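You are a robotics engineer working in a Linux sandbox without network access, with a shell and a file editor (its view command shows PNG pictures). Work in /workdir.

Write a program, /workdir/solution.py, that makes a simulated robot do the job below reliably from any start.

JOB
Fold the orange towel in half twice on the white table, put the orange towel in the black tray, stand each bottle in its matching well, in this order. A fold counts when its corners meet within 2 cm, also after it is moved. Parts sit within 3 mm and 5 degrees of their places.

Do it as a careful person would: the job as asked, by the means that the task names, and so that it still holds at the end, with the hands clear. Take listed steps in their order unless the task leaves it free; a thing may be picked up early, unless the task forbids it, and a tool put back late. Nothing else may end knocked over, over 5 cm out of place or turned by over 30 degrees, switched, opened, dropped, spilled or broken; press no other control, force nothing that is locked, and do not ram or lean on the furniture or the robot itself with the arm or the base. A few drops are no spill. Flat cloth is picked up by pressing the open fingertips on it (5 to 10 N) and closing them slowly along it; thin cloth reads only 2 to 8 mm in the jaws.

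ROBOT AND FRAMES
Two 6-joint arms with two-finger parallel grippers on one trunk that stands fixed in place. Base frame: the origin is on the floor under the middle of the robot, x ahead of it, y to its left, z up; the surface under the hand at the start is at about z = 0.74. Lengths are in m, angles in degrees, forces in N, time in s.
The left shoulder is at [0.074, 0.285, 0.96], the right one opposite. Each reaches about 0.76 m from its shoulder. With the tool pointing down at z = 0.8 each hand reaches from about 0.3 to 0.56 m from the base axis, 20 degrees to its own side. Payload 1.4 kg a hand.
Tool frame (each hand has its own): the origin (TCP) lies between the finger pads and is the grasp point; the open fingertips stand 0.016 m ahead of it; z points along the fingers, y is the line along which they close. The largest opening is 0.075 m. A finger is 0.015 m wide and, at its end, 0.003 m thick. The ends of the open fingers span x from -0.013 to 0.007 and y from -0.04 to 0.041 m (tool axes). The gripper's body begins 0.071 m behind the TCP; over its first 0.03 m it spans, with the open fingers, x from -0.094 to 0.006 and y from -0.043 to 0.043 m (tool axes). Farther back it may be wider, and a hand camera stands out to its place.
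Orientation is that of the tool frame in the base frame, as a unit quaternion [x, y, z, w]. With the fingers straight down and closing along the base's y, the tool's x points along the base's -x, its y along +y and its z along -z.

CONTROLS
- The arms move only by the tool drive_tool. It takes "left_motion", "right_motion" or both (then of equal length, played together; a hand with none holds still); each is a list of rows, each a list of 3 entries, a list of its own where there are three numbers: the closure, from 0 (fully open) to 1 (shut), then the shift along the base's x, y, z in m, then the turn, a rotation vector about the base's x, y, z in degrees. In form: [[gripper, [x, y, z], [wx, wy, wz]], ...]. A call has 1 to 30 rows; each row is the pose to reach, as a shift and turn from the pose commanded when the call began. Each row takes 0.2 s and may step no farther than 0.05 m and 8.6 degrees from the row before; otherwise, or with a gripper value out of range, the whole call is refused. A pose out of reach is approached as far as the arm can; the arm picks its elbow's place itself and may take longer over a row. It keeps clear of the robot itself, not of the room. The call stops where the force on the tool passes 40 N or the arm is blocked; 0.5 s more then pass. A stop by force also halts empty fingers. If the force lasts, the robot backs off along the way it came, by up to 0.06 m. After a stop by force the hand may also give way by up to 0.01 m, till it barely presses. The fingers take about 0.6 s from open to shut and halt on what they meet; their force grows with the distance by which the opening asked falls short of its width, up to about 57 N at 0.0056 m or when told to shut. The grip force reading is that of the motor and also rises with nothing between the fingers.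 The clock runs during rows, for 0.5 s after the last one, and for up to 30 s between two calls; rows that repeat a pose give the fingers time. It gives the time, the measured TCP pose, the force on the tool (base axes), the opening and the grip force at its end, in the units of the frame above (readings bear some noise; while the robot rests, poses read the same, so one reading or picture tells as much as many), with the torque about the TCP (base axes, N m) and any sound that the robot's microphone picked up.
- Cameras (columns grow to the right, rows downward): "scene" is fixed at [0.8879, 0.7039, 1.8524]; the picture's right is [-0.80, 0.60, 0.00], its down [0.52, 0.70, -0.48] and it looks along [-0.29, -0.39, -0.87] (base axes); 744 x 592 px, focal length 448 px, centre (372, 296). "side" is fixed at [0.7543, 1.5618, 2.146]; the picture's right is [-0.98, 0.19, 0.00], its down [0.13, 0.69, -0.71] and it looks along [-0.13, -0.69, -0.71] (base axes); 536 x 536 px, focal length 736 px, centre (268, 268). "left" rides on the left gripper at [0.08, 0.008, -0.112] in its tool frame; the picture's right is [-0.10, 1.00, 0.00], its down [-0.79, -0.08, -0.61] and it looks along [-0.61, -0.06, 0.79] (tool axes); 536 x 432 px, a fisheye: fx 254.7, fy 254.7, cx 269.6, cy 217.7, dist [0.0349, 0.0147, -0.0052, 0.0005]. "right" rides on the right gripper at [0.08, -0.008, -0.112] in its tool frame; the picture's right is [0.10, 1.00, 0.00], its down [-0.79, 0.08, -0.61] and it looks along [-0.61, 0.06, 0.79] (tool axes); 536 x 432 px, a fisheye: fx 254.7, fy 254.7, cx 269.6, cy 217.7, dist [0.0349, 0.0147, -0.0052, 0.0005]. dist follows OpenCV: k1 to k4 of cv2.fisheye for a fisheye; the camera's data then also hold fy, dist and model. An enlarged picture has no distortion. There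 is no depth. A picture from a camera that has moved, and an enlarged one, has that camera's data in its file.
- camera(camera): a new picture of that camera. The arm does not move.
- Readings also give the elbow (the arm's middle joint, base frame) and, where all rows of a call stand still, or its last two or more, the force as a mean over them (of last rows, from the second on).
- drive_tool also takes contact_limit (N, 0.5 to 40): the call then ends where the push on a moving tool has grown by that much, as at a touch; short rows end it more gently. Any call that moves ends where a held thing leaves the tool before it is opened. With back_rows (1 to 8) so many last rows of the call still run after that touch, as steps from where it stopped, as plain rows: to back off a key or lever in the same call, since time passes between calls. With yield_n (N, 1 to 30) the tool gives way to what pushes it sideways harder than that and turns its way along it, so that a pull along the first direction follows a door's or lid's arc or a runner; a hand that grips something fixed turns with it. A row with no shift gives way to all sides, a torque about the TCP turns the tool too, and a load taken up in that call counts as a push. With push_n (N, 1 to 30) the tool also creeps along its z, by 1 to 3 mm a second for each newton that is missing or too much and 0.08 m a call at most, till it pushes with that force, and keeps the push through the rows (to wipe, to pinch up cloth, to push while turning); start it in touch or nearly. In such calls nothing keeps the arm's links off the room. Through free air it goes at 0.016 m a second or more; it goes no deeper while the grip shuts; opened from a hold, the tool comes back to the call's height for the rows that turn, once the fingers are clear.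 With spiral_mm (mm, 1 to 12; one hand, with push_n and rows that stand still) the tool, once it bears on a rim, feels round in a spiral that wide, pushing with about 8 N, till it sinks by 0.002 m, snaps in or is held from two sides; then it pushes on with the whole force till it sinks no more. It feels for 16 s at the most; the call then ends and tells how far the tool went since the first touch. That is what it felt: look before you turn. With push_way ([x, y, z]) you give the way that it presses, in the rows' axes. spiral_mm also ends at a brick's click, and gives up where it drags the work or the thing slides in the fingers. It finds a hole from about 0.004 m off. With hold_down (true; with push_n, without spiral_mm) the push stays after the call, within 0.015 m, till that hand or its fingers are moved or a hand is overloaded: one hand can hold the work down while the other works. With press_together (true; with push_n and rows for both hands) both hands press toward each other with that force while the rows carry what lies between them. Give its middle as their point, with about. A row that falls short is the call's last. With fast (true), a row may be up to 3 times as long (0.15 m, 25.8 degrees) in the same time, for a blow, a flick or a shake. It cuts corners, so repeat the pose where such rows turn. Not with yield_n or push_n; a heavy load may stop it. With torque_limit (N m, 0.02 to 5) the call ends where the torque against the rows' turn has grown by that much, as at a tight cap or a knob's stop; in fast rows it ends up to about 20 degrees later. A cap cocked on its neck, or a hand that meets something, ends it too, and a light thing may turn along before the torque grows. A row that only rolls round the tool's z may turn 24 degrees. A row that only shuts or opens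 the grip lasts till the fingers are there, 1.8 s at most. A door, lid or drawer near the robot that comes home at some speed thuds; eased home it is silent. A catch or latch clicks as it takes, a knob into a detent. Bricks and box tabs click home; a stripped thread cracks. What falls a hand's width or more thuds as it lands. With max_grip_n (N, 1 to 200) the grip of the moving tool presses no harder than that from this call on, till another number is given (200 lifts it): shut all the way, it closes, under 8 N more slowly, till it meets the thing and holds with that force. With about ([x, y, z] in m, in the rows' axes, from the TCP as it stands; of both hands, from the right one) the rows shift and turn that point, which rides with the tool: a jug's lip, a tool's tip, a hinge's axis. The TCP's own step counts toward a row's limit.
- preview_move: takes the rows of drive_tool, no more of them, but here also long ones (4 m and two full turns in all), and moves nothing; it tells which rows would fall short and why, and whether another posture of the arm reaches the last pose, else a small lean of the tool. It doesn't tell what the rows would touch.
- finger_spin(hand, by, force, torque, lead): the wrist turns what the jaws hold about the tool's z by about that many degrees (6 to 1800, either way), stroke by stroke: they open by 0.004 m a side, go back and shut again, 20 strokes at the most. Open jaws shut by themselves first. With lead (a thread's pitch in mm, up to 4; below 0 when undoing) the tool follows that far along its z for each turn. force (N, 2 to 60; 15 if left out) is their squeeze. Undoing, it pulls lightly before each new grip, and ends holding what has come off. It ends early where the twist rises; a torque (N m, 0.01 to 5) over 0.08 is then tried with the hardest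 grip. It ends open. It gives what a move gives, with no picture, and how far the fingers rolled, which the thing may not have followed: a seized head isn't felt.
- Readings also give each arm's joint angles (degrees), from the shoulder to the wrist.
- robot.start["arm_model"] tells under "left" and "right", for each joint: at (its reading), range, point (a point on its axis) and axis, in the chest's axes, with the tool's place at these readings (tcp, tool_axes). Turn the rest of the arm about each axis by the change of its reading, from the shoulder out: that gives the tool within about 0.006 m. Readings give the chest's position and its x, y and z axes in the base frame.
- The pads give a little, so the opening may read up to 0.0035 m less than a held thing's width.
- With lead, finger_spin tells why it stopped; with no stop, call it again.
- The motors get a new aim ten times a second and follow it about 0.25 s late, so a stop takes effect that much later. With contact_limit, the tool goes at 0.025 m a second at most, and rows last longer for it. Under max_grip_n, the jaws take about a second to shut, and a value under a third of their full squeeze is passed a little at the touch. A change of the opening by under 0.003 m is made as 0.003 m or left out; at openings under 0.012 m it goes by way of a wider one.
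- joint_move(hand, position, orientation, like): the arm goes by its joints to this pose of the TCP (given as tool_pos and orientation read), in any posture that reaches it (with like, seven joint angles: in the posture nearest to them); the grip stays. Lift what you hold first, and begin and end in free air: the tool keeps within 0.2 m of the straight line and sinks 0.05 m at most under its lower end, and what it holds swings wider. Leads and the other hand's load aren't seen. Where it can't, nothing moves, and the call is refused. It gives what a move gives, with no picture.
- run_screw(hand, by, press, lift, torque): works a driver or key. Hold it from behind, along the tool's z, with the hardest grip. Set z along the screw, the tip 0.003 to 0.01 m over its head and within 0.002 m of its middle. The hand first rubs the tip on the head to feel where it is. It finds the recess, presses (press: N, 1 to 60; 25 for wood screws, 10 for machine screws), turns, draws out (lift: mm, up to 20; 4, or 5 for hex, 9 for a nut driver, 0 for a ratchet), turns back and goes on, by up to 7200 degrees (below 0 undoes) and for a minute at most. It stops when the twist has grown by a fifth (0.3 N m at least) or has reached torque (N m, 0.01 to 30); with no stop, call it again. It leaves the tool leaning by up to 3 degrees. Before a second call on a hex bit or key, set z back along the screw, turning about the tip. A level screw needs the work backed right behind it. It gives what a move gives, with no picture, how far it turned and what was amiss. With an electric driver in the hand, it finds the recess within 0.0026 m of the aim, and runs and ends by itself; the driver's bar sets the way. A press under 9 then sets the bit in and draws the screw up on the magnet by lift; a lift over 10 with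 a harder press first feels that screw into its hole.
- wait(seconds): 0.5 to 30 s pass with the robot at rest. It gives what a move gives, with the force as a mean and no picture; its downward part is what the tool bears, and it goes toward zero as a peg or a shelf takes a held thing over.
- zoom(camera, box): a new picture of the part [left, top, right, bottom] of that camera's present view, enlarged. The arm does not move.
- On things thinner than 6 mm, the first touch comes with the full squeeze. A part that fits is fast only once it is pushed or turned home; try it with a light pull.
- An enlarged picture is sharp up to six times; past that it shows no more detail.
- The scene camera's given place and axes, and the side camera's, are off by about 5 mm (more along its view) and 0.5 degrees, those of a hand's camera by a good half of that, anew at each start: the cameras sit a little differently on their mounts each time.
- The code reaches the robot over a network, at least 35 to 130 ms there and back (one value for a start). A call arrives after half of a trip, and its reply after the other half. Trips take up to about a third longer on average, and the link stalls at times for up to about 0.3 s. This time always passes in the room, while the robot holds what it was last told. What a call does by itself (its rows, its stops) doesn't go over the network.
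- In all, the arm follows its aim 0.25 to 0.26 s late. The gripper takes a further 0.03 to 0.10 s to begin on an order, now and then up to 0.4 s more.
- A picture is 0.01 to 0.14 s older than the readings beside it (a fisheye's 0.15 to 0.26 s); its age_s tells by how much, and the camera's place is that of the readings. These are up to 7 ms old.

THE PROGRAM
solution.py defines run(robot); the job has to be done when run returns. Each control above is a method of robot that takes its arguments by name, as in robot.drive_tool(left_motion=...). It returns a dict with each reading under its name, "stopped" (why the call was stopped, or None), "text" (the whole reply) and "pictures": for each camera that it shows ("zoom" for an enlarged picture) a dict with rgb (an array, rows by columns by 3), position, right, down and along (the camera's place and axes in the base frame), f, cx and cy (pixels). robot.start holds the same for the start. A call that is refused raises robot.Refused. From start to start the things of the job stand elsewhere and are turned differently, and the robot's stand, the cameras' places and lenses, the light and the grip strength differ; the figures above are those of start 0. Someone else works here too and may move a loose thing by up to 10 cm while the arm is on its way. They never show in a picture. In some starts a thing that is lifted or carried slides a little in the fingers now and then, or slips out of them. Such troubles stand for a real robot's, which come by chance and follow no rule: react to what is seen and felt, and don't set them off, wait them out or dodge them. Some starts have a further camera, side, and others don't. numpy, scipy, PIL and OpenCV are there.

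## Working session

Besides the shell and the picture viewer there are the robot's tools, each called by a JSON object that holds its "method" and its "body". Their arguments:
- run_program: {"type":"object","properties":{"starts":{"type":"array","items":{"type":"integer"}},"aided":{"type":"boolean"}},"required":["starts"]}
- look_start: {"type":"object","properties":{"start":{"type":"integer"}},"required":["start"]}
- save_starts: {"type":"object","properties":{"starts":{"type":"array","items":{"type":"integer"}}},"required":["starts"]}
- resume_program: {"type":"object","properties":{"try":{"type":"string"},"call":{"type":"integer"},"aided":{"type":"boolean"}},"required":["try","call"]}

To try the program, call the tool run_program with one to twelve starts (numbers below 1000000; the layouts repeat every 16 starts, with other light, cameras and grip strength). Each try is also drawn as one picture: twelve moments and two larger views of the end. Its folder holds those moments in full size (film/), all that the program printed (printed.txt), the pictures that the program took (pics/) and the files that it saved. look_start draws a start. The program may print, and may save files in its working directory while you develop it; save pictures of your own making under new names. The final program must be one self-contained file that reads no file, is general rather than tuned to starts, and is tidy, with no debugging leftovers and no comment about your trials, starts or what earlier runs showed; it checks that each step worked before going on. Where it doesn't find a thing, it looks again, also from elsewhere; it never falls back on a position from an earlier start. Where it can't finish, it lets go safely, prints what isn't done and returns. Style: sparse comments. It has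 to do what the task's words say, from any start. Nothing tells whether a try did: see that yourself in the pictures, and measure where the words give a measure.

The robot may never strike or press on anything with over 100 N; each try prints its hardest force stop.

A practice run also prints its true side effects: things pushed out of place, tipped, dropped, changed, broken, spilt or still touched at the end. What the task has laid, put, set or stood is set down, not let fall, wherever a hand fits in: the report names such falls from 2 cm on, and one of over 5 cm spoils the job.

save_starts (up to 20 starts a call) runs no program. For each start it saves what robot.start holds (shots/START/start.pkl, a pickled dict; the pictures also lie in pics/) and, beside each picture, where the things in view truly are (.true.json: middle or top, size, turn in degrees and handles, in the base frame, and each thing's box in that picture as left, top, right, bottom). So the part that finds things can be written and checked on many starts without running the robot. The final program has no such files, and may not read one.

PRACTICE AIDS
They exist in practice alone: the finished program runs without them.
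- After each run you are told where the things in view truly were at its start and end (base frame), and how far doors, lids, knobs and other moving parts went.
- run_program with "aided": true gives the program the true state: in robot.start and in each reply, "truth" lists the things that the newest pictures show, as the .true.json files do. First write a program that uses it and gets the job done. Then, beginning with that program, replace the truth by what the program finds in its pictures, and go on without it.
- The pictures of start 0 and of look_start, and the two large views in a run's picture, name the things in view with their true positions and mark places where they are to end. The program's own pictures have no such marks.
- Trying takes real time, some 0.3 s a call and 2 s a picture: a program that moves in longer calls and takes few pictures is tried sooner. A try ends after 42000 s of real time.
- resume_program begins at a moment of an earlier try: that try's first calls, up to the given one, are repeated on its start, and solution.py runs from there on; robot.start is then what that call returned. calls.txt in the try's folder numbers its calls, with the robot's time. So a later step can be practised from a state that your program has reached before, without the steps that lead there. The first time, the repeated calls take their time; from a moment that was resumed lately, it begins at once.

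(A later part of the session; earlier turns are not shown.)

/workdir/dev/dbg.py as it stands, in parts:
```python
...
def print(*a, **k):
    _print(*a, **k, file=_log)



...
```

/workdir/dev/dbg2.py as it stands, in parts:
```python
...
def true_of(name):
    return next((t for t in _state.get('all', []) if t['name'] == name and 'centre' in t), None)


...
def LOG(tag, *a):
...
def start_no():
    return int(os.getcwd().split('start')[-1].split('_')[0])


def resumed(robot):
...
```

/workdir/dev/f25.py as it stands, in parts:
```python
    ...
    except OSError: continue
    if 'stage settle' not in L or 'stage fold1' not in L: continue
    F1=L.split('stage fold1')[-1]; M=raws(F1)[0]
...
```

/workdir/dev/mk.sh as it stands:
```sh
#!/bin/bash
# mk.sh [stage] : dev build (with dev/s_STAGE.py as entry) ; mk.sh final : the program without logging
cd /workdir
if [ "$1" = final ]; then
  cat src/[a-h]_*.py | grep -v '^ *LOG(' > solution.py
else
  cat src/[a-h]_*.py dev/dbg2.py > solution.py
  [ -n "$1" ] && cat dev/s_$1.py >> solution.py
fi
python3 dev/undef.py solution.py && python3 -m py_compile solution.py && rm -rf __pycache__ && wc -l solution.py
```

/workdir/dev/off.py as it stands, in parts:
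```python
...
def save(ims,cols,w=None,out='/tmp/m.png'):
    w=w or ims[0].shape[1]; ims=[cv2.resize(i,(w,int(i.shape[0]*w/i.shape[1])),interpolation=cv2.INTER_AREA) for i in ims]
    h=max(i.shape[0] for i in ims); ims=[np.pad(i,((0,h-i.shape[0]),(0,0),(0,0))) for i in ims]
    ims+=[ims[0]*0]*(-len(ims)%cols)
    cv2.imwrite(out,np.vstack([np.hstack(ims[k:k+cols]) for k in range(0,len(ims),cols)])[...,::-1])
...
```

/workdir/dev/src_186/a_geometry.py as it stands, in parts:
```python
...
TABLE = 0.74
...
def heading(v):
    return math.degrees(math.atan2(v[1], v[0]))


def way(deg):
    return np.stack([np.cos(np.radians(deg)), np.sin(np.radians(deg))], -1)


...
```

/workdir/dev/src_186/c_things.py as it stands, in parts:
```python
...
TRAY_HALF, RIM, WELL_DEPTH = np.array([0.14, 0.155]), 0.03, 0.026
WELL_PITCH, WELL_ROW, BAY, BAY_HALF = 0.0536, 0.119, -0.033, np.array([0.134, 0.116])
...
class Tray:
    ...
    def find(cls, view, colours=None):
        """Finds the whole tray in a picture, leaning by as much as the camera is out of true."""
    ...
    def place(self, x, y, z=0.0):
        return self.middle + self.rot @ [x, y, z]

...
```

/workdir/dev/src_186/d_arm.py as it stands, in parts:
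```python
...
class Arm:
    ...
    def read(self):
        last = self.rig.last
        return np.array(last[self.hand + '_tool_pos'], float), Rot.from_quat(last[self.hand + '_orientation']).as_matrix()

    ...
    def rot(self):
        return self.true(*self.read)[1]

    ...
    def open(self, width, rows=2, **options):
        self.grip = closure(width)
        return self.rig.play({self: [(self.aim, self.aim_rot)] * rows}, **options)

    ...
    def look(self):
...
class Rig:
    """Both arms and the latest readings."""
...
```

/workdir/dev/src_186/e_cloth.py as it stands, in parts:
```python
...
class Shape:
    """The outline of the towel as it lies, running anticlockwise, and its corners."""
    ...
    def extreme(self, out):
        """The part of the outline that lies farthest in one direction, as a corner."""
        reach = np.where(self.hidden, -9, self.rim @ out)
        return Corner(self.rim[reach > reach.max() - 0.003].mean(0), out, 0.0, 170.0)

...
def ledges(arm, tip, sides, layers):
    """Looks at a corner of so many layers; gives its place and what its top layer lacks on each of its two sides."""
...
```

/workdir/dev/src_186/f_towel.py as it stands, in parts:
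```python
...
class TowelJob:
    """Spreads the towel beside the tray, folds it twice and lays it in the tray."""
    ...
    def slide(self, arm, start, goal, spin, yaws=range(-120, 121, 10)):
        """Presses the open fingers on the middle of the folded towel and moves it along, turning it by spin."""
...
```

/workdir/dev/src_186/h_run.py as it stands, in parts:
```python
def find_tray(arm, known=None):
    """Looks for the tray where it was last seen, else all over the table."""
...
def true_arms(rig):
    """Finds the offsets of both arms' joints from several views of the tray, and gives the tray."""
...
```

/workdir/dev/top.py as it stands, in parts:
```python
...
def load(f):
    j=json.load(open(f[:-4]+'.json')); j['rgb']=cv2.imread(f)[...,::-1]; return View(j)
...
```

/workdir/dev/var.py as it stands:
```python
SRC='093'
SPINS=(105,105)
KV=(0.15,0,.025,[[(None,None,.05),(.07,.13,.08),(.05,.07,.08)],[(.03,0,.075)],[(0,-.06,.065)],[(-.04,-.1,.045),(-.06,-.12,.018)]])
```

```bash
cd /workdir; sed -i "s/    if 'stage settle' not in L or 'stage fold1' not in L: continue/    if 'stage settle' not in L or 'stage fold1' not in L or not raws(L.split('stage settle')[-1]): continue/" dev/f25.py; python3 dev/f25.py 172 184
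```

```text
172:259 p0 f1   1  -1   3 -15 l  9 sp165 179 w  6 |  4   0   6   1   3  -2 = 6 1 | -3   1  -2   3  -7   2 = 7 1  7
172:248 p0 f1   1 -11  10 -16 l 12 sp152 154 w  6 | 13   0   9   7   3  -2 =13 1 |  5  -2   5   5 -11   1 =16 2  8
177:320 p0 f1  -5  -5  -2  -8 l  6 sp168 175 w  6 |  7  -5  16  -5   7  -6 =17 1 |  0  -7   4  -5 -12  -0 =17 1 17
173:260 p0 f1  -7  -6   7 -16 l 11 sp165 171 w  6 |  7  -5  11  -3  -2 -10 =15 1 |  1  -4   3  -3 -14  -4 =17 1 17
173:264 p0 f1   0 -17  24 -27 l 20 sp168 180 w  6 | 19   3  16  12  21 -15 =27 2 | 15   1  14   8  -2   6 =18 1 18
179:333 p0 f1  -5 -11   4 -23 l 19 sp161 172 w  6 | 15  -5   1   9   3  -1 =20 1 |  4  -5 -17  13 -17  11 =28 1 28
182:376 p0 f1  -7 -16  18 -25 l 18 sp152 166 w  6 | 17  -4   2  18   2  -6 =27 2 | 14  -6   5  18 -14  17 =36 2 30
172:251 p0 f1  -5  -6   8 -14 l 10 sp152 156 w  5 |  6  -3  18  -1   1 -15 =22 3 |  1  -1  16  -4  -1   2 =18 4 43
172:240 p0 f1   0 -17  12 -17 l 14 sp154 175 w  6 | 16   0  20   2   9  -9 =20 2 |  8  -5  11  -0  -5  19 =27 2 49
172:242 p0 f1   0  -9  13 -15 l 10 sp157 172 w  6 |  8   3  14   8  -1  -5 =20 3 |  1   1   5   8 -20  28 =34 2 61
172:253 p1 f1  -2  -9   4 -14 l 10 sp165 171 w  6 | 10  -1   7   1   1  -4 =10 1 |  2  -5   2  -4  -5  -6 = 8 1  8
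179:336 p1 f1  -1  -8   9 -16 l 15 sp151 175 w  8 |  9   1   4   3  -3  -8 =15 1 | 10   1   8   6   0   2 =10 1 10
179:335 p1 f1   2  -9   6 -13 l 10 sp160 159 w 14 |  8   4  13   1  -6  -4 =20 2 |  3   2   8  -2  -2  -0 =10 1 10
182:382 p1 f1  -2  -7   5 -18 l 14 sp166 168 w  6 |  9   2   8   4   3  -1 = 9 1 |  7  -2   8  -0  -3  -3 =11 1 11
182:366 p1 f1  -1 -11  -8 -16 l 16 sp172 174 w  5 |  7   3   9   2  -4   4 =13 1 |  1  -1   1  -2 -10   2 =12 1 12
172:246 p1 f1   6  -2   1  -7 l  8 sp175 165 w  7 |  0   8   4   9 -11   9 =15 2 |  1   5   5   7  -7   8 =12 1 12
179:347 p1 f1  -4 -13   8 -19 l 17 sp153 166 w  6 | 15  -1  12  -2   5  -7 =15 1 | 10  -5  10  -5  -2  -6 =12 1 12
173:270 p1 f1   1  -3   0  -6 l  4 sp173 161 w  8 |  3   3  14  10   1  12 =17 1 |  0  -1   6   3  -6   5 =12 1 12
179:338 p1 f1  -6 -13  -3 -18 l 14 sp173 167 w  6 | 12  -2  11   3   5   6 =12 1 | 10  -6  12  -2   3  -0 =12 1 12
182:379 p1 f1   0 -10  -5 -11 l 12 sp166 165 w  6 |  7   2   9   3  -2   7 =12 1 |  3  -1   4  -0  -8   4 =13 1 13
179:345 p1 f1  -2  -9  12 -14 l 12 sp152 169 w  6 | 10  -1   7   1   2 -11 =13 1 |  5  -5   6  -3  -4 -11 =13 1 13
182:363 p1 f1   3  -5   5  -6 l  6 sp160 175 w 11 |  4   4  11   5   4  -3 =12 1 |  2  -0   6  -3  -7  -4 =13 1 13
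182:378 p1 f1  -2  -8   3 -15 l 12 sp169 170 w  6 |  9   1  16  -5   5  -2 =17 1 |  3  -4   7 -11  -2  -6 =13 1 13
177:323 p1 f1   1  -9   3 -17 l 12 sp167 172 w  6 |  9   4   6   8   2   6 =10 1 | 11  -0  11   3  -2   4 =14 1 14
177:327 p1 f1   0  -9   1 -13 l 13 sp163 171 w  6 | 10   2  14  -4   6  -9 =15 1 |  8   1  13  -4   1  -5 =14 1 14
177:326 p1 f1   0  -9   5 -15 l 14 sp162 166 w  6 | 11   2  15  -2   8  -3 =15 1 |  7  -3  12  -7   2  -4 =14 1 14
182:354 p1 f1  -2 -14  -1 -17 l 12 sp158 153 w  6 | 14  -1  12   5   7   6 =14 1 |  8  -7   9  -2  -2   3 =14 1 14
177:328 p1 f1   0  -6   3 -13 l 12 sp169 160 w  7 |  6   4  16  -1   4   2 =16 1 |  2  -0  11  -9  -2  -6 =14 1 14
172:245 p1 f1  -2 -10   1 -13 l 12 sp166 170 w  6 | 10   1  10  -2   4  -6 =10 1 | 11  -3  13  -6   2 -12 =14 1 14
173:265 p1 f1   9  -3   7 -12 l  8 sp157 154 w 12 |  3  12   3   9  -5   3 =12 1 |  3  12   6   8  -8   5 =14 1 14
179:340 p1 f1  -1  -7  10 -16 l 14 sp158 170 w  6 |  9   0   7  -1   1 -10 =13 1 |  2  -2  -1  -5 -11  -9 =15 1 15
177:331 p1 f1  -2 -10   9 -12 l 14 sp149 166 w  6 | 11  -1  18  -7  10 -11 =19 1 |  7  -5  12  -9   4 -12 =15 1 15
173:267 p1 f1   9  -3   6  -9 l 10 sp158 155 w  7 |  4  10   2   7  -8   0 =16 1 |  0   7   1   3 -14   2 =15 1 15
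173:261 p1 f1  -2  -8 -10 -10 l  8 sp173 172 w  6 |  3   1   8  -4  -4   1 =13 1 |  0  -2   5  -4 -10  -0 =16 1 16
179:332 p1 f1   2  -9  -5 -14 l 10 sp166 170 w  6 |  7   3  12  -2  -1   2 =14 1 |  0  -0   2  -6 -14  -3 =16 1 16
182:360 p1 f1   1 -15   5 -16 l 13 sp158 158 w  6 | 13   5  12   6   6   5 =14 1 |  7   1   8  -0  -8   4 =16 1 16
177:330 p1 f1  -8 -11   7 -15 l 14 sp151 168 w  6 | 10  -4  17 -11   9 -13 =20 1 |  2  -8   7 -15  -1 -12 =17 1 17
173:266 p1 f1   1  -6 -12  -6 l  6 sp179 177 w  6 |  5   2  11 -11  -3  -2 =17 1 |  1  -2  -2 -14 -16  -6 =17 1 17
177:329 p1 f1  -7 -14  14 -20 l 18 sp158 166 w  7 | 15  -6  12   2  12 -14 =18 1 | 13 -12   7  -3   6 -15 =18 1 18
173:263 p1 f1  -4  -7 -10 -14 l 12 sp172 170 w  6 |  9  -4  10  -6   1   1 =12 1 |  2  -5   6  -6  -5   8 =18 1 18
182:380 p1 f1   4  -1  -1 -13 l  9 sp174 167 w  6 |  2   4   0   2 -10   6 =12 1 |  0   1 -12   2 -26   8 =27 2 18
172:243 p1 f1  -1  -7   0 -13 l  9 sp172 166 w  6 |  7   1   8   1  -6   1 =14 2 |  3  -1   5  -2  -7  -4 =12 2 18
173:262 p1 f1   3  -9   4 -17 l 14 sp168 166 w  6 |  9   3   4   7  -4   3 =13 1 |  0  -0  -7   3 -18   4 =18 1 18
177:324 p1 f1   4  -3  13 -14 l  8 sp162 171 w  7 |  3   5  21   6  16 -20 =28 2 |  1  -0  19  -2   9 -15 =19 1 19
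182:362 p1 f1   5  -9   0 -13 l  8 sp176 169 w  6 |  7   8  14   7   6  14 =16 1 |  2   1   7  -5  -7   8 =19 1 19
173:271 p1 f1  -8  -5   2 -14 l 10 sp171 179 w  7 |  2  -6  11   3  -5   5 =16 1 | -2  -7   4   2 -11  10 =19 1 19
173:268 p1 f1   8   5   3  -1 l  0 sp162 171 w  8 | -5   9   6  12 -12  10 =18 1 | -1   6   7   6 -12  11 =20 1 20
177:325 p1 f1   3  -8   5 -14 l 11 sp169 174 w  6 |  9   4   7   1   0  -5 =13 1 |  4   1   0  -7 -10 -13 =20 1 20
172:255 p1 f1  -6  -5  -1 -10 l  6 sp178 186 w  6 |  4  -5   6  -2  -6   5 =14 2 |  1  -4   4  -0  -8  16 =22 1 22
182:364 p1 f1   2  -9   5 -17 l 13 sp156 140 w  4 | 10   2  -6  12 -20   3 =30 2 |  8  -4   0  15  -7  14 =23 1 23
179:344 p1 f1  -4 -15   1 -23 l 18 sp154 160 w  6 | 15  -3   5  10  -3  14 =25 1 |  5 -11   4   2 -10   9 =25 1 25
172:254 p1 f1   1  -3   0  -5 l  2 sp176 173 w 10 |  2   3   7   3  -8   8 =16 5 |  0  -0  18   4   1  16 =21 2 25
179:334 p1 f1   0 -12  13 -18 l 18 sp155 140 w  4 | 10   3  -2  23 -13   1 =25 2 |  7  -1   6  22  -9  19 =26 1 26
```

```bash
cd /workdir; ls dev/s_*.py | tr '\n' ' '; grep -il "jog\|against the wall\|butt" dev/*.py dev/src_*/f_towel.py | head; grep -n "BAY\b.*=\|TRAY_HALF.*=\|RIM.*=\|^SIDE\|^TABLE\|^TIPS" src/[a-d]*.py | head; sed -n '/^class Tray/,/^def find_tray/p' src/c_things.py | head -50; ls runs/186_start400/film runs/186_start400/pics | tr '\n' ' ' | cut -c1-1800; awk 'NR>285 && NR<335' runs/186_start400/calls.txt | cut -c1-60 | paste - - | head -30
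```

```text
dev/s_b2.py dev/s_bite.py dev/s_bot.py dev/s_d2.py dev/s_d3.py dev/s_d4.py dev/s_dr.py dev/s_f1.py dev/s_f2.py dev/s_f3.py dev/s_f4.py dev/s_fa.py dev/s_fb.py dev/s_fl.py dev/s_fl0.py dev/s_g2.py dev/s_h1.py dev/s_hang.py dev/s_hg.py dev/s_in.py dev/s_ir.py dev/s_jam.py dev/s_kin.py dev/s_l1.py dev/s_level.py dev/s_n1.py dev/s_np.py dev/s_pl.py dev/s_q.py dev/s_rep.py dev/s_rot.py dev/s_rub.py dev/s_sc.py dev/s_sk.py dev/s_sp.py dev/s_sq.py dev/s_st.py dev/s_tb.py dev/s_to.py dev/s_tw.py dev/s_tw2.py dev/s_tw3.py dev/s_tw4.py dev/s_uf.py dev/s_un.py dev/s_ut.py dev/s_v2.py dev/s_var.py dev/s_vw.py src/a_geometry.py:14:TABLE = 0.74
src/a_geometry.py:18:TIPS = np.array([0.0, 0.0, 0.016])
src/c_things.py:3:TRAY_HALF, RIM, WELL_DEPTH = np.array([0.14, 0.155]), 0.03, 0.026
src/c_things.py:4:WELL_PITCH, WELL_ROW, BAY, BAY_HALF = 0.0536, 0.119, -0.033, np.array([0.134, 0.116])
src/c_things.py:5:SIDE = 0.357
class Tray:
    """The tray: its middle at the height of the rim, its turn and the colours of its wells."""

    def __init__(self, middle, yaw, colours=None):
        self.middle, self.rot, self.colours = middle, turn(UP, yaw), colours

    @classmethod
    def find(cls, view, colours=None):
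        """Finds the whole tray in a picture, leaning by as much as the camera is out of true."""
        black = view.tint('black')
        vivid = np.max([view.tint(name) for name in SIZES if name != 'white'], 0)
        rings = cv2.GaussianBlur(0.5 * (1 - black) + 1.5 * cv2.dilate(vivid, np.ones((5, 5))), (0, 0), 2)
        wells = np.array([[(i - 2) * WELL_PITCH + x, WELL_ROW + y, 0] for i in range(5) for x, y in 0.022 * way(np.arange(0, 360, 90))])
        best = (0.0, None, None)
        for yaw, rise in itertools.product(range(-15, 16, 5), (-0.03, 0, 0.03)):
            rot, places = turn(UP, yaw), at(lattice((0.18, -0.36), (0.64, 0.16), 0.009), TABLE + RIM + rise)
            score = view.match([(1, black, at(box_rim(TRAY_HALF - 0.008), 0) @ rot.T), (1, rings, wells @ rot.T),
                                (-1, black, at(box_rim(TRAY_HALF + 0.016), -RIM / 2) @ rot.T)], places)
            best = max(best, (score.max(), places.reshape(-1, 3)[score.argmax()], yaw), key=lambda b: b[0])
        if best[0] < 0.6:
            return None
        tray = cls(best[1], best[2], colours)
        for spread in (0.02, 0.015, 0.008):
            tray.refine(view, tray.sides(view), spread, 0.04)
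        if colours is None:
            circles = [tray.circle(i, 0.023, 0, np.arange(0, 360, 15)) for i in range(5)]
            tints = {name: view.sample(view.tint(name), circles).mean(1) for name in SIZES}
            tray.colours = max(itertools.permutations(SIZES), key=lambda order: sum(tints[n][i] for i, n in enumerate(order)))
            if min(tints[n][i] for i, n in enumerate(tray.colours)) < 0.2:
                return None
        whole = tray.refine(view, tray.sides(view) + tray.rings(), 0.004, 0.02) > 0.7
        return tray if whole or colours and tray.refine(view, tray.sides(view), 0.002, 0.01) > 0.75 else None

    def levelled(self):
        return Tray(at(self.middle, TABLE + RIM), heading(self.rot[:, 0]), self.colours)

    @property
    def outline(self):
        return at(self.middle[:2] + box_rim(TRAY_HALF, 3), TABLE + RIM)

    def place(self, x, y, z=0.0):
        return self.middle + self.rot @ [x, y, z]

    def well(self, colour):
        return self.place((self.colours.index(colour) - 2) * WELL_PITCH, WELL_ROW)

    def circle(self, i, radius, z, angles):
        return self.place((i - 2) * WELL_PITCH, WELL_ROW) + at(radius * way(angles), z) @ self.rot.T

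    def rings(self):
runs/186_start400/film: 00_0s.png 01_23s.png 02_64s.png 03_99s.png 04_128s.png 05_169s.png 06_241s.png 07_300s.png 08_372s.png 09_465s.png 10_654s.png 11_760s.png  runs/186_start400/pics: 000_left.json 000_left.png 000_right.json 000_right.png 000_scene.json 000_scene.png 000_side.json 000_side.png 005_right.json 005_right.png 008_right.json 008_right.png 012_right.json 012_right.png 015_right.json 015_right.png 019_right.json 019_right.png 023_right.json 023_right.png 028_left.json 028_left.png 031_left.json 031_left.png 035_left.json 035_left.png 038_left.json 038_left.png 042_left.json 042_left.png 047_left.json 047_left.png 051_left.json 051_left.png 056_left.json 056_left.png 070_left.json 070_left.png 073_left.json 073_left.png 078_left.json 078_left.png 083_left.json 083_left.png 095_left.json 095_left.png 100_left.json 100_left.png 114_left.json 114_left.png 119_left.json 119_left.png 123_left.json 123_left.png 135_left.json 135_left.png 139_left.json 139_left.png 143_left.json 143_left.png 155_left.json 155_left.png 159_left.json 159_left.png 163_left.json 163_left.png 169_left.json 169_left.png 174_left.json 174_left.png 185_left.json 185_left.png 191_right.json 191_right.png 195_right.json 195_right.png 201_right.json 201_right.png 208_left.json 208_left.png 213_left.json 213_left.png 218_left.json 218_left.png 223_left.json 223_left.png 235_right.json 235_right.png 238_left.json 238_left.png 242_right.json 242_right.png 244_left.json 244_left.png 255_left.json 255_left.png 258_left.json 258_left.png 261_left.json 261_left.png 264_left.json 264_left.png 273_left.json 273_left.png 276_left.json 276_left.png 282_right.json 282_right.png 286_right.json 286_right.png 294_left.json 294_left.png 298_left.json 298_left.png 303_left.json 303_left.png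 311_right.json 3
286 443.3 s drive_tool	287 448.7 s drive_tool
288 453.2 s drive_tool	289 456.2 s drive_tool
290 457.3 s wait	291 457.3 s camera
292 462.2 s drive_tool	293 463.3 s wait
294 463.3 s camera	295 464.4 s drive_tool
296 465.4 s wait	297 465.5 s camera
298 469.1 s drive_tool	299 471.7 s drive_tool
300 476.1 s drive_tool	301 477.2 s drive_tool
302 479.5 s drive_tool	303 480.5 s wait
304 480.6 s camera	305 481.8 s drive_tool
306 482.9 s wait	307 482.9 s camera
308 484.8 s drive_tool	309 486.7 s drive_tool
310 487.8 s wait	311 487.9 s camera
312 491.3 s drive_tool	313 492.1 s drive_tool
314 493.2 s wait	315 493.2 s camera
316 494.2 s drive_tool	317 495.8 s drive_tool
318 496.9 s wait	319 496.9 s camera
320 500.6 s drive_tool	321 501.8 s drive_tool
322 505.2 s drive_tool	323 509.5 s drive_tool
324 528.5 s drive_tool	325 530.5 s drive_tool
326 531.6 s wait	327 531.6 s camera
328 533.2 s wait	329 533.2 s camera
330 536.3 s drive_tool	331 537.3 s wait
332 537.4 s camera	333 543.2 s drive_tool
334 544.2 s drive_tool	
```

```bash
cd /workdir; for s in 400 409 413; do ls runs/186_start$s/pics | grep png | sed 's/.png//; s/_left/L/; s/_right/R/' | awk '{n=substr($0,1,3)+0; if (n>290) printf "%s ", $0}' | cut -c1-420; echo; awk 'NR>1{d=$2-p; if (d>14 && $1>250) printf "[%s %.0f] ", $1, d} {p=$2}' runs/186_start$s/calls.txt; echo; done; cat dev/s_sq.py; sed -n '/^def run/,$p' src/h_run.py
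```

```text
294L 298L 303L 311R 313L 317R 319L 330L 333L 337L 344L 347L 351R 356R 360R 369R 371R 374R 378R 390R 393R 396R 399R 402R 405R 409R 413R 416R 419R 431R 435R 440R 443R 455R 459R 463R 466R 469R 482R 486R 490R 493R 496R 499R 510R 513R 517R 521R 524R 527R 530R 542R 

[267 14] [324 19] 
297L 300L 305L 309L 320L 324L 328L 339L 344R 348R 353R 361L 368L 372L 385R 387L 391R 393L 403L 406L 410L 413L 420L 423L 429R 433R 440L 444L 449L 454L 460L 467R 469L 473R 475L 486L 489L 492L 499L 503L 507R 511R 515R 520R 525R 534R 536R 539R 543R 554R 559R 570R 573R 576R 579R 582R 585R 590R 593R 596R 599R 602R 614R 617R 620R 625R 628R 631R 634R 646R 649R 653R 656R 659R 662R 666R 678R 681R 685R 688R 691R 703R 707R 710R 

[483 19] 
296L 299L 304R 309R 316L 320L 325L 333R 335L 339R 341L 352L 357L 368L 371L 375L 382L 385L 389R 394R 398R 406R 408R 412R 415R 418R 421R 424R 427R 431R 435R 438R 441R 444R 456R 459R 462R 467R 470R 473R 476R 479R 491R 494R 499R 502R 505R 508R 520R 523R 527R 531R 534R 537R 540R 552R 555R 558R 562R 566R 569R 572R 584R 


exec(open('/workdir/dev/var.py').read())


def stage(robot):
    rig, tray = resumed(robot)
    job = TowelJob(rig, tray)
    job.middle = tray.place(-0.015, TRAY_HALF[1] + 0.06 + SIDE / 4)[:2]
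    arm, left = rig.right, rig.left
    for bank, bite, force in VARS:
        LOG('stage', bank, bite, force)
        edge, width = job.line_up()
        left.travel(*left.eased(at(edge.tip + [0.1, 0.09], TABLE + 0.2), tool_rot(0)))
        left.park()
        inward = heading(-edge.out)
        rot = scoop_rot(arm, edge.tip - bite * edge.out, -edge.out, inward - 90, bank)
        try:
            start = pinch(arm, edge, -bite * edge.out, rot, MAX_OPEN, edge_near, faces=ROLLED + 0.003, press=force)[1]
        except Setback as s:
            LOG('setback', s)
            let_go(arm)
            continue
        pose = lambda back, height, bank: arm.eased(at(start + back * way(inward), arm.floor + height), leaning(inward, bank) @ tool_rot(inward - 90))
        arm.follow([pose(0.01, 0.07, bank)], 0.02)
        arm.look([200, 150, 340, 263])
        LOG('snap', rig, at(start + [0.03, 0.02], 0.77), 0.09)
        arm.follow([pose(0, 0.03, bank), pose(0, 0.015, bank / 2)], 0.02)
        arm.open(0.06, max_grip_n=200)
        arm.follow([pose(0, 0.05, bank / 2), pose(0, 0.15, 0)], 0.02)
        arm.park()
def run(robot):
    rig, undone = Rig(robot), ['fold the towel and put it in the tray', 'stand the bottles in their wells']
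    try:
        towel = TowelJob(rig, true_arms(rig))
        if towel.work():
            del undone[0]
            LOG('stage', 'bottles')
            undone = [f'stand the {colour} bottle in its well' for colour in BottleJob(rig, towel.tray, towel.table).stand_all()]
            if towel.gap > 0.02:
                undone.append('make the corners of the towel meet')
    except Setback as setback:
        print('Stopped:', setback)
    for arm in (rig.right, rig.left):
        arm.park()
    print('Not done: ' + '; '.join(undone) if undone else 'Done.')
```

```bash
cd /workdir; python3 - <<'E'
from PIL import Image
ims=[Image.open(f'runs/186_start{s}/pics/{n}_right.png') for s,n in ((400,371),(400,374),(409,536),(409,539),(413,408),(413,412))]
W=Image.new('RGB',(536*2,432*3))
for i,m in enumerate(ims): W.paste(m.resize((536,432)),(536*(i%2),432*(i//2)))
W.resize((900,1088)).save('/tmp/m.png')
E
grep -n "def resumed" -A22 dev/dbg2.py; sed -n '/^def LOG/,/^def /p' dev/dbg2.py | head -70
```

```text
158:def resumed(robot):
159-    rig = Rig(robot)
160-    arms, tray = pickle.load(open(f'/workdir/dev/starts/{start_no()}_cal.pkl', 'rb'))
161-    for arm in (rig.left, rig.right):
162-        arm.offsets, arm.mount = arms[arm.hand]
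163-        arm.aim, arm.aim_rot = arm.pos, arm.rot
164-    t = Tray(tray['middle'], 0)
165-    vars(t).update(tray)
166-    return rig, t
167-
168-
169-_run = run
170-
171-
172-def run(robot):
173-    try:
174-        globals().get('stage', _run)(Proxy(robot))
175-        LOG('end', _state['t'])
176-    except Exception:
177-        LOG('crash', traceback.format_exc())
178-
179-
180-def cached(robot):
def LOG(tag, *a):
    if tag == 'call':
        arm, astray = a
        known = ('time', 'left_', 'right_', 'chest', 'left joints', 'right joints', 'stops so far')
        ex = ' | '.join(l for l in arm.rig.last['text'].split('\n') if not l.startswith(known))
        eye = arm.pos + arm.rot @ CAMERA
        if eye[2] - arm.floor < 0.05:
            ex = f'LOWCAM {(1000 * (eye - [0, 0, arm.floor])).round()} ' + ex
        if not (ex or astray):
            return
        a = (arm.hand, 'astray' if astray else '', 1000 * (arm.pos - arm.aim), round(angle(arm.rot, arm.aim_rot), 1), ex[:160])
    if tag in ('shape', 'pull'):
        _state['marks'].append((_state['pic'], tag, (a[0].rim, a[0].hidden, [tuple(c) for c in a[0].corners]) if tag == 'shape' else (a[0][1], tuple(a[0][2]), a[0][3])))
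        pickle.dump(_state['marks'], open('marks.pkl', 'wb'))
        a = (a[0].area / SIDE ** 2, a[0].hidden.mean(), _state.get('towel')) if tag == 'shape' else (a[0][0], a[0][1], a[0][2].tip, a[0][2].clean, a[0][3])
    if tag == 'view':
        return keep_view(a[0], [a[1]], args=a[2:])
    if tag == 'gap' and _state.get('corners') is not None:
        a = (*a, stack(_state['corners']))
    if tag == 'order':
        if _state.get('corners') is not None:
            _state['order'] = np.argsort(_state['corners'][:, 2])
        return
    if tag == 'keep':
        rig, tray = a
        pickle.dump(({x.hand: (x.offsets, x.mount) for x in (rig.left, rig.right)}, vars(tray)), open(f'/workdir/dev/starts/{start_no()}_cal.pkl', 'wb'))
        return
    if tag == 'hang' and not _state.get('hang'):
        return
    if tag in ('snap', 'hang'):
        tag = 'snap'
        if not _state.get('aided'):
            return
        rig, P, half = a
        v = rig.robot.start['pictures']['scene']
        q = np.array([v['right'], v['down'], v['along']]) @ (P - v['position'])
        c, h = np.array([v['cx'], v['cy']]) + v['f'] * q[:2] / q[2], half * v['f'] / q[2]
        H, W = v['rgb'].shape[:2]
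        rig.robot.zoom(camera='scene', box=[int(max(0, c[0] - h * W / H)), int(max(0, c[1] - h)), int(min(W, c[0] + h * W / H)), int(min(H, c[1] + h))])
        C = _state.get('corners')
        a = () if C is None else stack(C)
    if tag == 'stub':
        arm, out = a
        seen = tip_near(arm.look(), arm.tips[:2], out, arm.tips[2] + 0.003, 0.04)
        C = _state['corners']
        a = (arm.hand, None if seen is None else 1000 * (seen - arm.tips[:2]), 1000 * (C[np.linalg.norm(C - arm.tips, axis=1).argmin()] - arm.tips))
    if tag == 'side':
        if not _state.get('close'):
            return
        a[0].robot.zoom(camera='left', box=[90, 10, 450, 300])
        tag, a = 'snap', stack(_state['corners'])
    if tag == 'landed':
        if not _state.get('close'):
            return
        for arm in (a[0].left, a[0].right)[:3 - len(a)]:
            arm.look([150, 110, 390, 303])
        a = [round(arm.lowest - arm.floor, 4) for arm in (a[0].left, a[0].right)]
    if tag == 'sight':
        b, t = true_of(NAMES[a[-1]] + ' bottle'), true_of('black tray')
        if b and t:
            well = np.array(t['centre']) + turn(UP, t['yaw'] + 90) @ [(a[-2] - 2) * WELL_PITCH, WELL_ROW, 0.015]
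            a = (*a[:-2], 'true', 1000 * (well - at(b['centre'], b['foot_top_z'][0])), b['tilt'])
    if tag == 'placed':
        b, t = true_of(NAMES[a[1]] + ' bottle'), true_of('black tray')
        a = (a[1], b and (b['centre'], b['tilt']), t and (t['centre'], t['yaw']))
    if tag == 'truth':
        a = (*a, _state.get('towel'))
    print(f"[{_state['calls']} p{_state['pic']}]", tag, *map(_fmt, a), file=_log)
```

View /tmp/m.png

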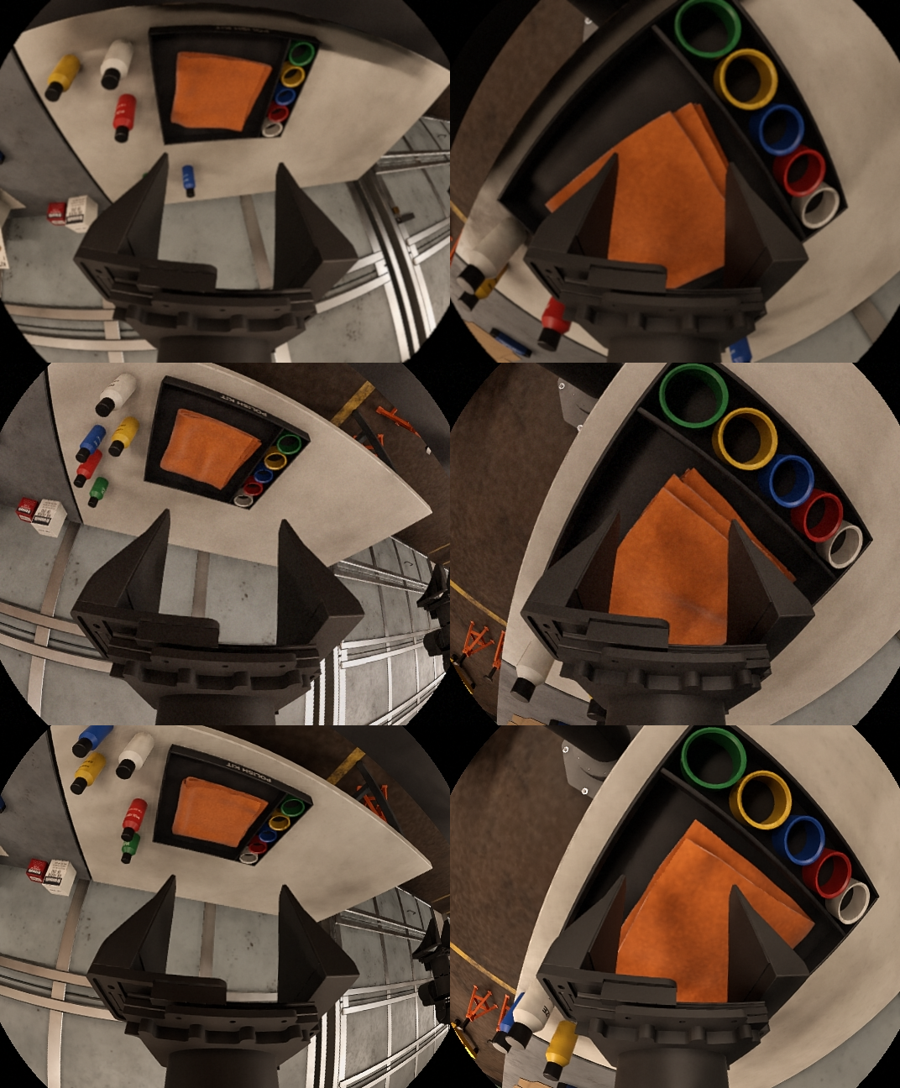

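```bash
cd /workdir; sed -n '180,200p' dev/dbg2.py; sed -n '1,44p' src/h_run.py; sed -n '/    def peer/,/^    def /p;/    def eased/,/^    def /p;/    def follow/,/^    def /p;/    def travel/,/^    def /p' src/d_arm.py; sed -n '126,146p' src/e_cloth.py
```

```text
def cached(robot):
    if robot.start['time'] < 0.1 and not os.path.exists(f'/workdir/dev/starts/{start_no()}_cal.pkl'):
        rig = Rig(robot)
        return rig, true_arms(rig)
    rig, tray = resumed(robot)
    if robot.start['time'] < 0.1:
        rig.left.park()
        rig.right.park()
    return rig, tray


def keep_view(name, views, **more):
    pickle.dump(dict(views=[(v.pos, v.rot, v.f, v.c, v.k, v.rgb.astype(np.float16), v.clear) for v in views], corners=_state.get('corners'), **more), open(f'{name}_{_state["pic"]}.pkl', 'wb'))
def find_tray(arm, known=None):
    """Looks for the tray where it was last seen, else all over the table."""
    middle = known.middle[:2] if known else np.array([0.4, -0.1])
    for shift in ([0, 0], [0, 0.06], [0.08, 0], [-0.08, 0], [0, -0.1], [0.1, 0.1], [-0.08, 0.1]):
        view = arm.overlook(at(middle + shift + box_rim(TRAY_HALF + (0 if known else 0.03), 3), TABLE + RIM / 2))
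        tray = Tray.find(view, known and known.colours)
        if tray:
            return tray.levelled()
    raise Setback('the tray is not to be seen')


def true_arms(rig):
    """Finds the offsets of both arms' joints from several views of the tray, and gives the tray."""
    arms, sights = [rig.right, rig.left], []
    rig.left.park()
    tray = find_tray(rig.right)

    def misfit(x):
        level, rows = turn(UP, x[14]), [x[:12] / 0.03, x[14:]]
        for i, read, middle, rot in sights:
            pos, turned = arms[i].kin.offset_pose(*read, x[6 * i:6 * i + 6])
            rows += [(pos + turned @ middle - at(x[12:14], TABLE + RIM)) / 0.003,
                     cv2.Rodrigues(turned @ rot @ level.T)[0].ravel() / [0.01, 0.01, 0.005]]
        return np.concatenate(rows)

    x = np.concatenate([np.zeros(12), tray.middle[:2], [0.0]])
    for i, arm in enumerate(arms):
        for pose in arm.vantages(tray.outline, 5):
            arm.travel(*pose, MAX_OPEN)
            seen = Tray.find(arm.look(), tray.colours)
            LOG('tray', arm.hand, seen and 1000 * seen.middle, seen and Rot.from_matrix(seen.rot).as_rotvec(degrees=True))
            if seen:
                sights.append((i, arm.read, (seen.middle - arm.pos) @ arm.rot, arm.rot.T @ seen.rot))
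                x = least_squares(misfit, x, loss='soft_l1', f_scale=2).x
                arm.correct(x[6 * i:6 * i + 6])
        arm.park()
    rig.right.correct(x[:6])
    tray = Tray(at(x[12:14], TABLE + RIM), x[14], tray.colours)
    LOG('offsets', np.degrees(x[:6]), np.degrees(x[6:12]), 1000 * x[12:14], x[14], np.abs(misfit(x)).mean())
    LOG('keep', rig, tray)
    return tray


def run(robot):
    def eased(self, point, rot, need=16, about=TIPS):
        """The pose that puts a point of the tool here, leaned and rolled no more than the reach asks for."""
        best = (-1e9, None)
        for deg in sorted(range(-30, 80, 2), key=abs):
            lean = leaning(self.radial(point), deg) @ rot
            roll = math.degrees(self.kin.angles(point - lean @ about, lean)[0][5] - self.offsets[5])
            lean = lean @ turn(UP, np.clip(roll, -116, 116) - roll)
            pos = point - lean @ about
            best = max(best, (self.margin(pos, lean, 134) - 0.02 * abs(deg), (pos, lean)), key=lambda b: b[0])
            if best[0] > need:
                break
        return best[1]

    def steps(self, path, step=0.04, count=None):
    def follow(self, path, step=0.04, **options):
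        return self.rig.play({self: self.steps(path, step)}, **options)

    def shift(self, by, step=0.02, **options):
    def travel(self, pos, rot, width=None):
        """Goes to a pose by way of a height that is clear of all things."""
        if width is not None:
            self.grip = closure(width)
        a, b = (self.aim, self.aim_rot), (pos, rot)
        if dist(a[0][:2], b[0][:2]) > 0.03 or angle(a[1], b[1]) > 25:
            corners = [a] + [(at(p, max(p[2], TABLE + 0.17 + 0.06 * abs(r[2, 0]))), r) for p, r in (a, b)] + [b]
        else:
            corners = [a, b]
        path = []
        for u, v in zip(corners, corners[1:]):
            n = math.ceil(max(dist(u[0], v[0]) / 0.04, angle(u[1], v[1]) / 6.5) - 1e-3)
            path += [self.eased(*between(u, v, (i + 1) / n), 10, np.zeros(3)) for i in range(n)]
        return self.follow(path[:-1] + [b], 0.044)

    def open(self, width, rows=2, **options):
    def peer(self, point):
        """Looks straight down on a point from close by."""
        self.travel(*self.eased(at(point, TABLE + 0.21), tool_rot(self.radial(point) - 90, -15), about=CAMERA), MAX_OPEN)
        return self.look()

    def vantages(self, points, count):
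def corner_near(view, guess, out, z, radius):
    """Where the outermost edges of a corner would meet, whichever layer they belong to."""
    guess = tip_near(view, guess, out, z, radius)
    if guess is None:
        return None
    sides = way(heading(out) + np.array([45, -45]))
    edges = [edge_near(view, guess - 0.022 * other, side, z, 0.025) for side, other in (sides, sides[::-1])]
    return guess + sum(side * ((edge - guess) @ side) for side, edge in zip(sides, edges) if edge is not None)


def ledge(view, tip, side, other, z, deepest):
    """How far the top layer's edge lies in from the outline on one side of a corner; an edge is sharper than a wrinkle."""
    depths, rows = np.arange(0, deepest, 0.0005), np.arange(0.016, 0.036, 0.001)
    light, sharp = np.log(view.rgb[..., 0] + 0.05), 0
    for slope in np.arange(-0.5, 0.51, 0.05):
        line = tip - rows[:, None, None] * (other + slope * side) - (depths[:, None] - 0.022 * slope) * side
        near, far = (view.sample(light, at(line - gap * side, z)) - view.sample(light, at(line + gap * side, z)) for gap in (0.0012, 0.0036))
        sharp = np.maximum(sharp, np.percentile(near - far / 3, 25, axis=0))
    return depths[sharp > 0.07].max(initial=0.0015) - 0.0015
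```

```bash
cd /workdir; cat > dev/s_jog.py <<'E'


exec(open('/workdir/dev/var.py').read())


def stage(robot):
    if os.path.exists(f'/workdir/dev/starts/{start_no()}_cal.pkl'):
        rig, tray = resumed(robot)
    else:
        rig = Rig(robot)
        tray = true_arms(rig)
    job, arm = TowelJob(rig, tray), rig.right
    LOG('order')
    for over in VARS + [None]:
        tray = job.tray = find_tray(arm, job.tray)
        shape = Shape.find(arm.look(), tray.middle, 0.35, TABLE + RIM, job.table)
        across = heading(-tray.rot[:, 0])
        sides = way([across - 90, across])
        tip, short = ledges(arm, shape.extreme(way(across - 45)).tip, sides, 4)
        nook = tray.place(-BAY_HALF[0], BAY + BAY_HALF[1])[:2]
        t = true_of('black tray')
        LOG('nook', 1000 * (nook - tip), 1000 * nook, t and 1000 * np.array(t['centre']))
        if over is None:
            break
        shift = nook - tip + np.array(over) @ sides
        start = tip - 0.085 * sides.sum(0)
        job.slide(arm, start, lambda t: start + shift, 0)
    LOG('snap', rig, tray.place(0, BAY), 0.16)
E
echo "VARS=[(0.012,0.012),(0.02,0.02)]" > dev/var.py; grep -n "def start_no" -A4 dev/dbg2.py; bash dev/mk.sh jog
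```

```text
154:def start_no():
155-    return int(os.getcwd().split('start')[-1].split('_')[0])
156-
157-
158-def resumed(robot):
UNDEFINED ('.stage', 'VARS')
```

{"method": "resume_program", "body": {"try": "186_start400", "call": 332, "aided": true}}

```text
start 400: the program ran to its end; ended at 538 s after 1 calls; force stops 0; side effects: none; picture: runs/187_start400/film.png
truly, at the start (base frame, m): orange towel middle [0.423, 0.229, 0.76], its own corners [[0.398, 0.278, 0.743], [0.293, 0.218, 0.743], [0.557, 0.095, 0.746], [0.434, 0.325, 0.747]], 35% lying open; white table top [0.55, 0.065, 0.74], turned -90.0 degrees; black tray top [0.37, -0.158, 0.744], turned -90.0 degrees; glaze bottle middle [0.266, -0.332, 0.795], turned 4.0 degrees; polish bottle middle [0.383, -0.345, 0.795], turned -53.0 degrees; sealant bottle middle [0.661, -0.224, 0.79], turned -32.0 degrees; compound bottle middle [0.274, -0.435, 0.79], turned 103.0 degrees; wax bottle middle [0.682, -0.352, 0.785], turned -171.0 degrees; black tray middle [0.37, -0.125, 0.755], turned -90.0 degrees
truly, at the end (base frame, m): orange towel middle [0.374, -0.154, 0.756], its own corners [[0.297, -0.073, 0.768], [0.303, -0.055, 0.759], [0.309, -0.05, 0.752], [0.307, -0.051, 0.747]], 26% lying open; white table top [0.55, 0.065, 0.74], turned -90.0 degrees; black tray top [0.37, -0.158, 0.744], turned -90.0 degrees; glaze bottle middle [0.266, -0.332, 0.795], turned 4.0 degrees; polish bottle middle [0.383, -0.345, 0.795], turned -53.0 degrees; sealant bottle middle [0.661, -0.224, 0.79], turned -32.0 degrees; compound bottle middle [0.274, -0.435, 0.79], turned 103.0 degrees; wax bottle middle [0.682, -0.352, 0.785], turned -171.0 degrees; black tray middle [0.37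, -0.125, 0.755], turned -90.0 degrees
```

```bash
cd /workdir; cat runs/187_start400/log.txt | tail -12; cat runs/187_start400/printed.txt; ls runs/187_start400
```

```text
[0 p0] crash Traceback (most recent call last):
  File "solution.py", line 2246, in run
    globals().get('stage', _run)(Proxy(robot))
                                 ~~~~~^^^^^^^
  File "solution.py", line 2200, in __init__
    self.start.update(pickle.load(open(f'/workdir/dev/starts/{start_no()}.pkl', 'rb')))
                                  ~~~~^^^^^^^^^^^^^^^^^^^^^^^^^^^^^^^^^^^^^^^^^^^^^^^
FileNotFoundError: [Errno 2] No such file or directory: '/workdir/dev/starts/400.pkl'

calls.txt
film
film.png
log.txt
pics
printed.txt
solution.py
```

{"method": "save_starts", "body": {"starts": [400]}}

```text
shots/400: start.pkl, pics/000_scene.true.json, pics/000_right.true.json, pics/000_left.true.json, pics/000_side.true.json
```

```bash
cd /workdir; sed -n '/^class Proxy/,/^def start_no/p' dev/dbg2.py | head -22; python3 - <<'E'
import pickle
s=pickle.load(open('/workdir/shots/400/start.pkl','rb'))
o=pickle.load(open('/workdir/dev/starts/382.pkl','rb')); print(list(o))
pickle.dump({k:s[k] for k in o},open('/workdir/dev/starts/400.pkl','wb'))
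E
```

```text
class Proxy:
    def __init__(self, robot):
        self._r, self.Refused = robot, robot.Refused
        self.start = robot.start
        _state['aided'] = 'truth' in self.start
        if self.start['time'] > 0.1:
            self.start.update(robot.wait(seconds=0.5))
            _state['aided'] = True
            self.start.update(pickle.load(open(f'/workdir/dev/starts/{start_no()}.pkl', 'rb')))
        else:
            os.makedirs('/workdir/dev/starts', exist_ok=True)
            pickle.dump({k: self.start[k] for k in ('arm_model', 'pictures')}, open(f'/workdir/dev/starts/{start_no()}.pkl', 'wb'))

    def __getattr__(self, name):
        def call(**k):
            assert _state['calls'] < _state.get('most', 1100), 'too many calls'
            r = getattr(self._r, name)(**k)
            _state['calls'] += 1
            _state['t'] = r.get('time', _state['t'])
            if name in ('camera', 'zoom'):
                _state['pic'] += 1
                _state['all'] = r.get('truth', [])
['arm_model', 'pictures']
```

{"method": "resume_program", "body": {"try": "186_start400", "call": 332, "aided": true}}

```text
start 400: the program ran to its end; ended at 639 s after 70 calls; force stops 0; side effects: none; picture: runs/189_start400/film.png
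truly, at the start (base frame, m): orange towel middle [0.423, 0.229, 0.76], its own corners [[0.398, 0.278, 0.743], [0.293, 0.218, 0.743], [0.557, 0.095, 0.746], [0.434, 0.325, 0.747]], 35% lying open; white table top [0.55, 0.065, 0.74], turned -90.0 degrees; black tray top [0.37, -0.158, 0.744], turned -90.0 degrees; glaze bottle middle [0.266, -0.332, 0.795], turned 4.0 degrees; polish bottle middle [0.383, -0.345, 0.795], turned -53.0 degrees; sealant bottle middle [0.661, -0.224, 0.79], turned -32.0 degrees; compound bottle middle [0.274, -0.435, 0.79], turned 103.0 degrees; wax bottle middle [0.682, -0.352, 0.785], turned -171.0 degrees; black tray middle [0.37, -0.125, 0.755], turned -90.0 degrees
truly, at the end (base frame, m): orange towel middle [0.319, -0.128, 0.756], its own corners [[0.236, -0.055, 0.773], [0.241, -0.04, 0.774], [0.261, -0.043, 0.752], [0.256, -0.043, 0.747]], 25% lying open; white table top [0.55, 0.065, 0.74], turned -90.0 degrees; black tray top [0.37, -0.158, 0.744], turned -90.0 degrees; glaze bottle middle [0.266, -0.332, 0.795], turned 4.0 degrees; polish bottle middle [0.383, -0.345, 0.795], turned -53.0 degrees; sealant bottle middle [0.661, -0.224, 0.79], turned -32.0 degrees; compound bottle middle [0.274, -0.435, 0.79], turned 103.0 degrees; wax bottle middle [0.682, -0.352, 0.785], turned -171.0 degrees; black tray middle [0.37, -0.125, 0.755], turned -90.0 degrees
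```

```bash
cd /workdir; grep -v "raw\|\] tray" runs/188_start400/log.txt | cut -c1-200 | tail -22
```

```text
grep: runs/188_start400/log.txt: No such file or directory
```

```bash
cd /workdir; grep -v "raw\|\] tray" runs/189_start400/log.txt | cut -c1-200 | tail -22; python3 - <<'E'
from PIL import Image
import glob
f=sorted(glob.glob('runs/189_start400/pics/*.png'))[-8:]
print([x.split('/')[-1] for x in f])
ims=[Image.open(x) for x in (f[3],f[6],f[7])]
W=Image.new('RGB',(536*3,432))
for i,m in enumerate(ims): W.paste(m.resize((536,432)),(536*i,0))
W.resize((1300,350)).save('/tmp/m.png')
E
```

```text
[4 p1] mount right [-1.8  2.1  6. ] 1.0000
[8 p2] call right  [-0.6381  0.999   1.1091] 2.1000 right hand out of reach, approached as far as the arm can: row 7 (row 7: the arm would meet the robot's body; short by 0.004 m and 2.0 degrees)
[23 p7] mount left [-1.295  -0.6159  0.3712] 1.0000
[36 p11] offsets [-1.3 -0.  -1.3  0.8 -2.7 -4.8] [-0.  -0.2  0.1 -1.1  0.2  1.7] [ 373.9 -127.5] -0.0582 0.4457
[44 p14] gap [22.  0.] (ALL 26 (307 -51 747) ((2 1 5) (-4 -4 12) (-10 -22 21)))
[44 p14] nook [-63.8  10.4] [238.1 -44. ] [ 370. -125.  755.]
[46 p14] press [-0.2  2.7 19.9] (-3.6000 -1.9000 13.3000)
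[47 p14] call right astray [37.3  8.1 25.6] 7.1000 
[48 p14] call right astray [-37.4 -12.5 -28.7] 7.9000 
[56 p17] gap [16.  0.] (ALL 28 (258 -43 747) ((5 0 5) (-13 0 25) (-19 -14 22)))
[56 p17] nook [-3.8 -3.3] [239.1 -44.5] [ 370. -125.  755.]
[58 p17] press [ 0.5  1.2 19.5] (-1.9000 -0.7000 13.9000)
[68 p20] gap [16.  0.] (ALL 28 (256 -43 747) ((5 0 5) (-15 3 27) (-20 -12 26)))
[68 p20] nook [-0.3 -6.2] [238.8 -44.5] [ 370. -125.  755.]
[69 p21] snap ALL 28 (256 -43 747) ((5 0 5) (-15 3 27) (-20 -12 26))
[69 p21] end 639.0000
['423_right.png', '430_right.png', '432_right.png', '435_right.png', '443_right.png', '445_right.png', '448_right.png', '449_zoom.png']
```

View /tmp/m.png

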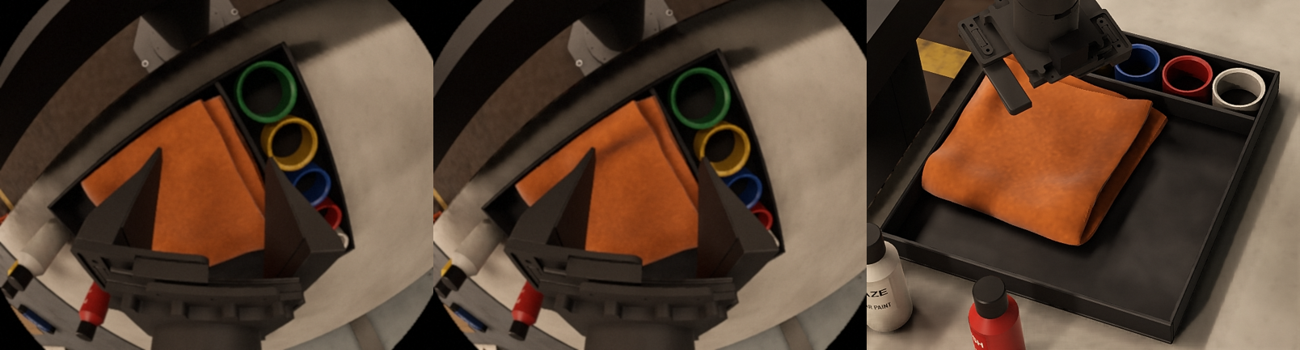

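```bash
cd /workdir; python3 - <<'E'
s=open('dev/s_jog.py').read()
s=s.replace("shift = nook - tip + np.array(over) @ sides","shift = ((nook - tip) @ sides[0] + over[0]) * sides[0]").replace("start = tip - 0.085 * sides.sum(0)","start = tip - np.array(over[1:3]) @ sides").replace("start + shift, 0)","start + shift, 0, over[3:])")
open('dev/s_jog.py','w').write(s)
E
echo "VARS=[(0.02,0.085,0.075,-90,90),(0.025,0.06,0.06,-90,90)]" > dev/var.py; bash dev/mk.sh jog
```

```text
UNDEFINED ('.stage', 'VARS')
```

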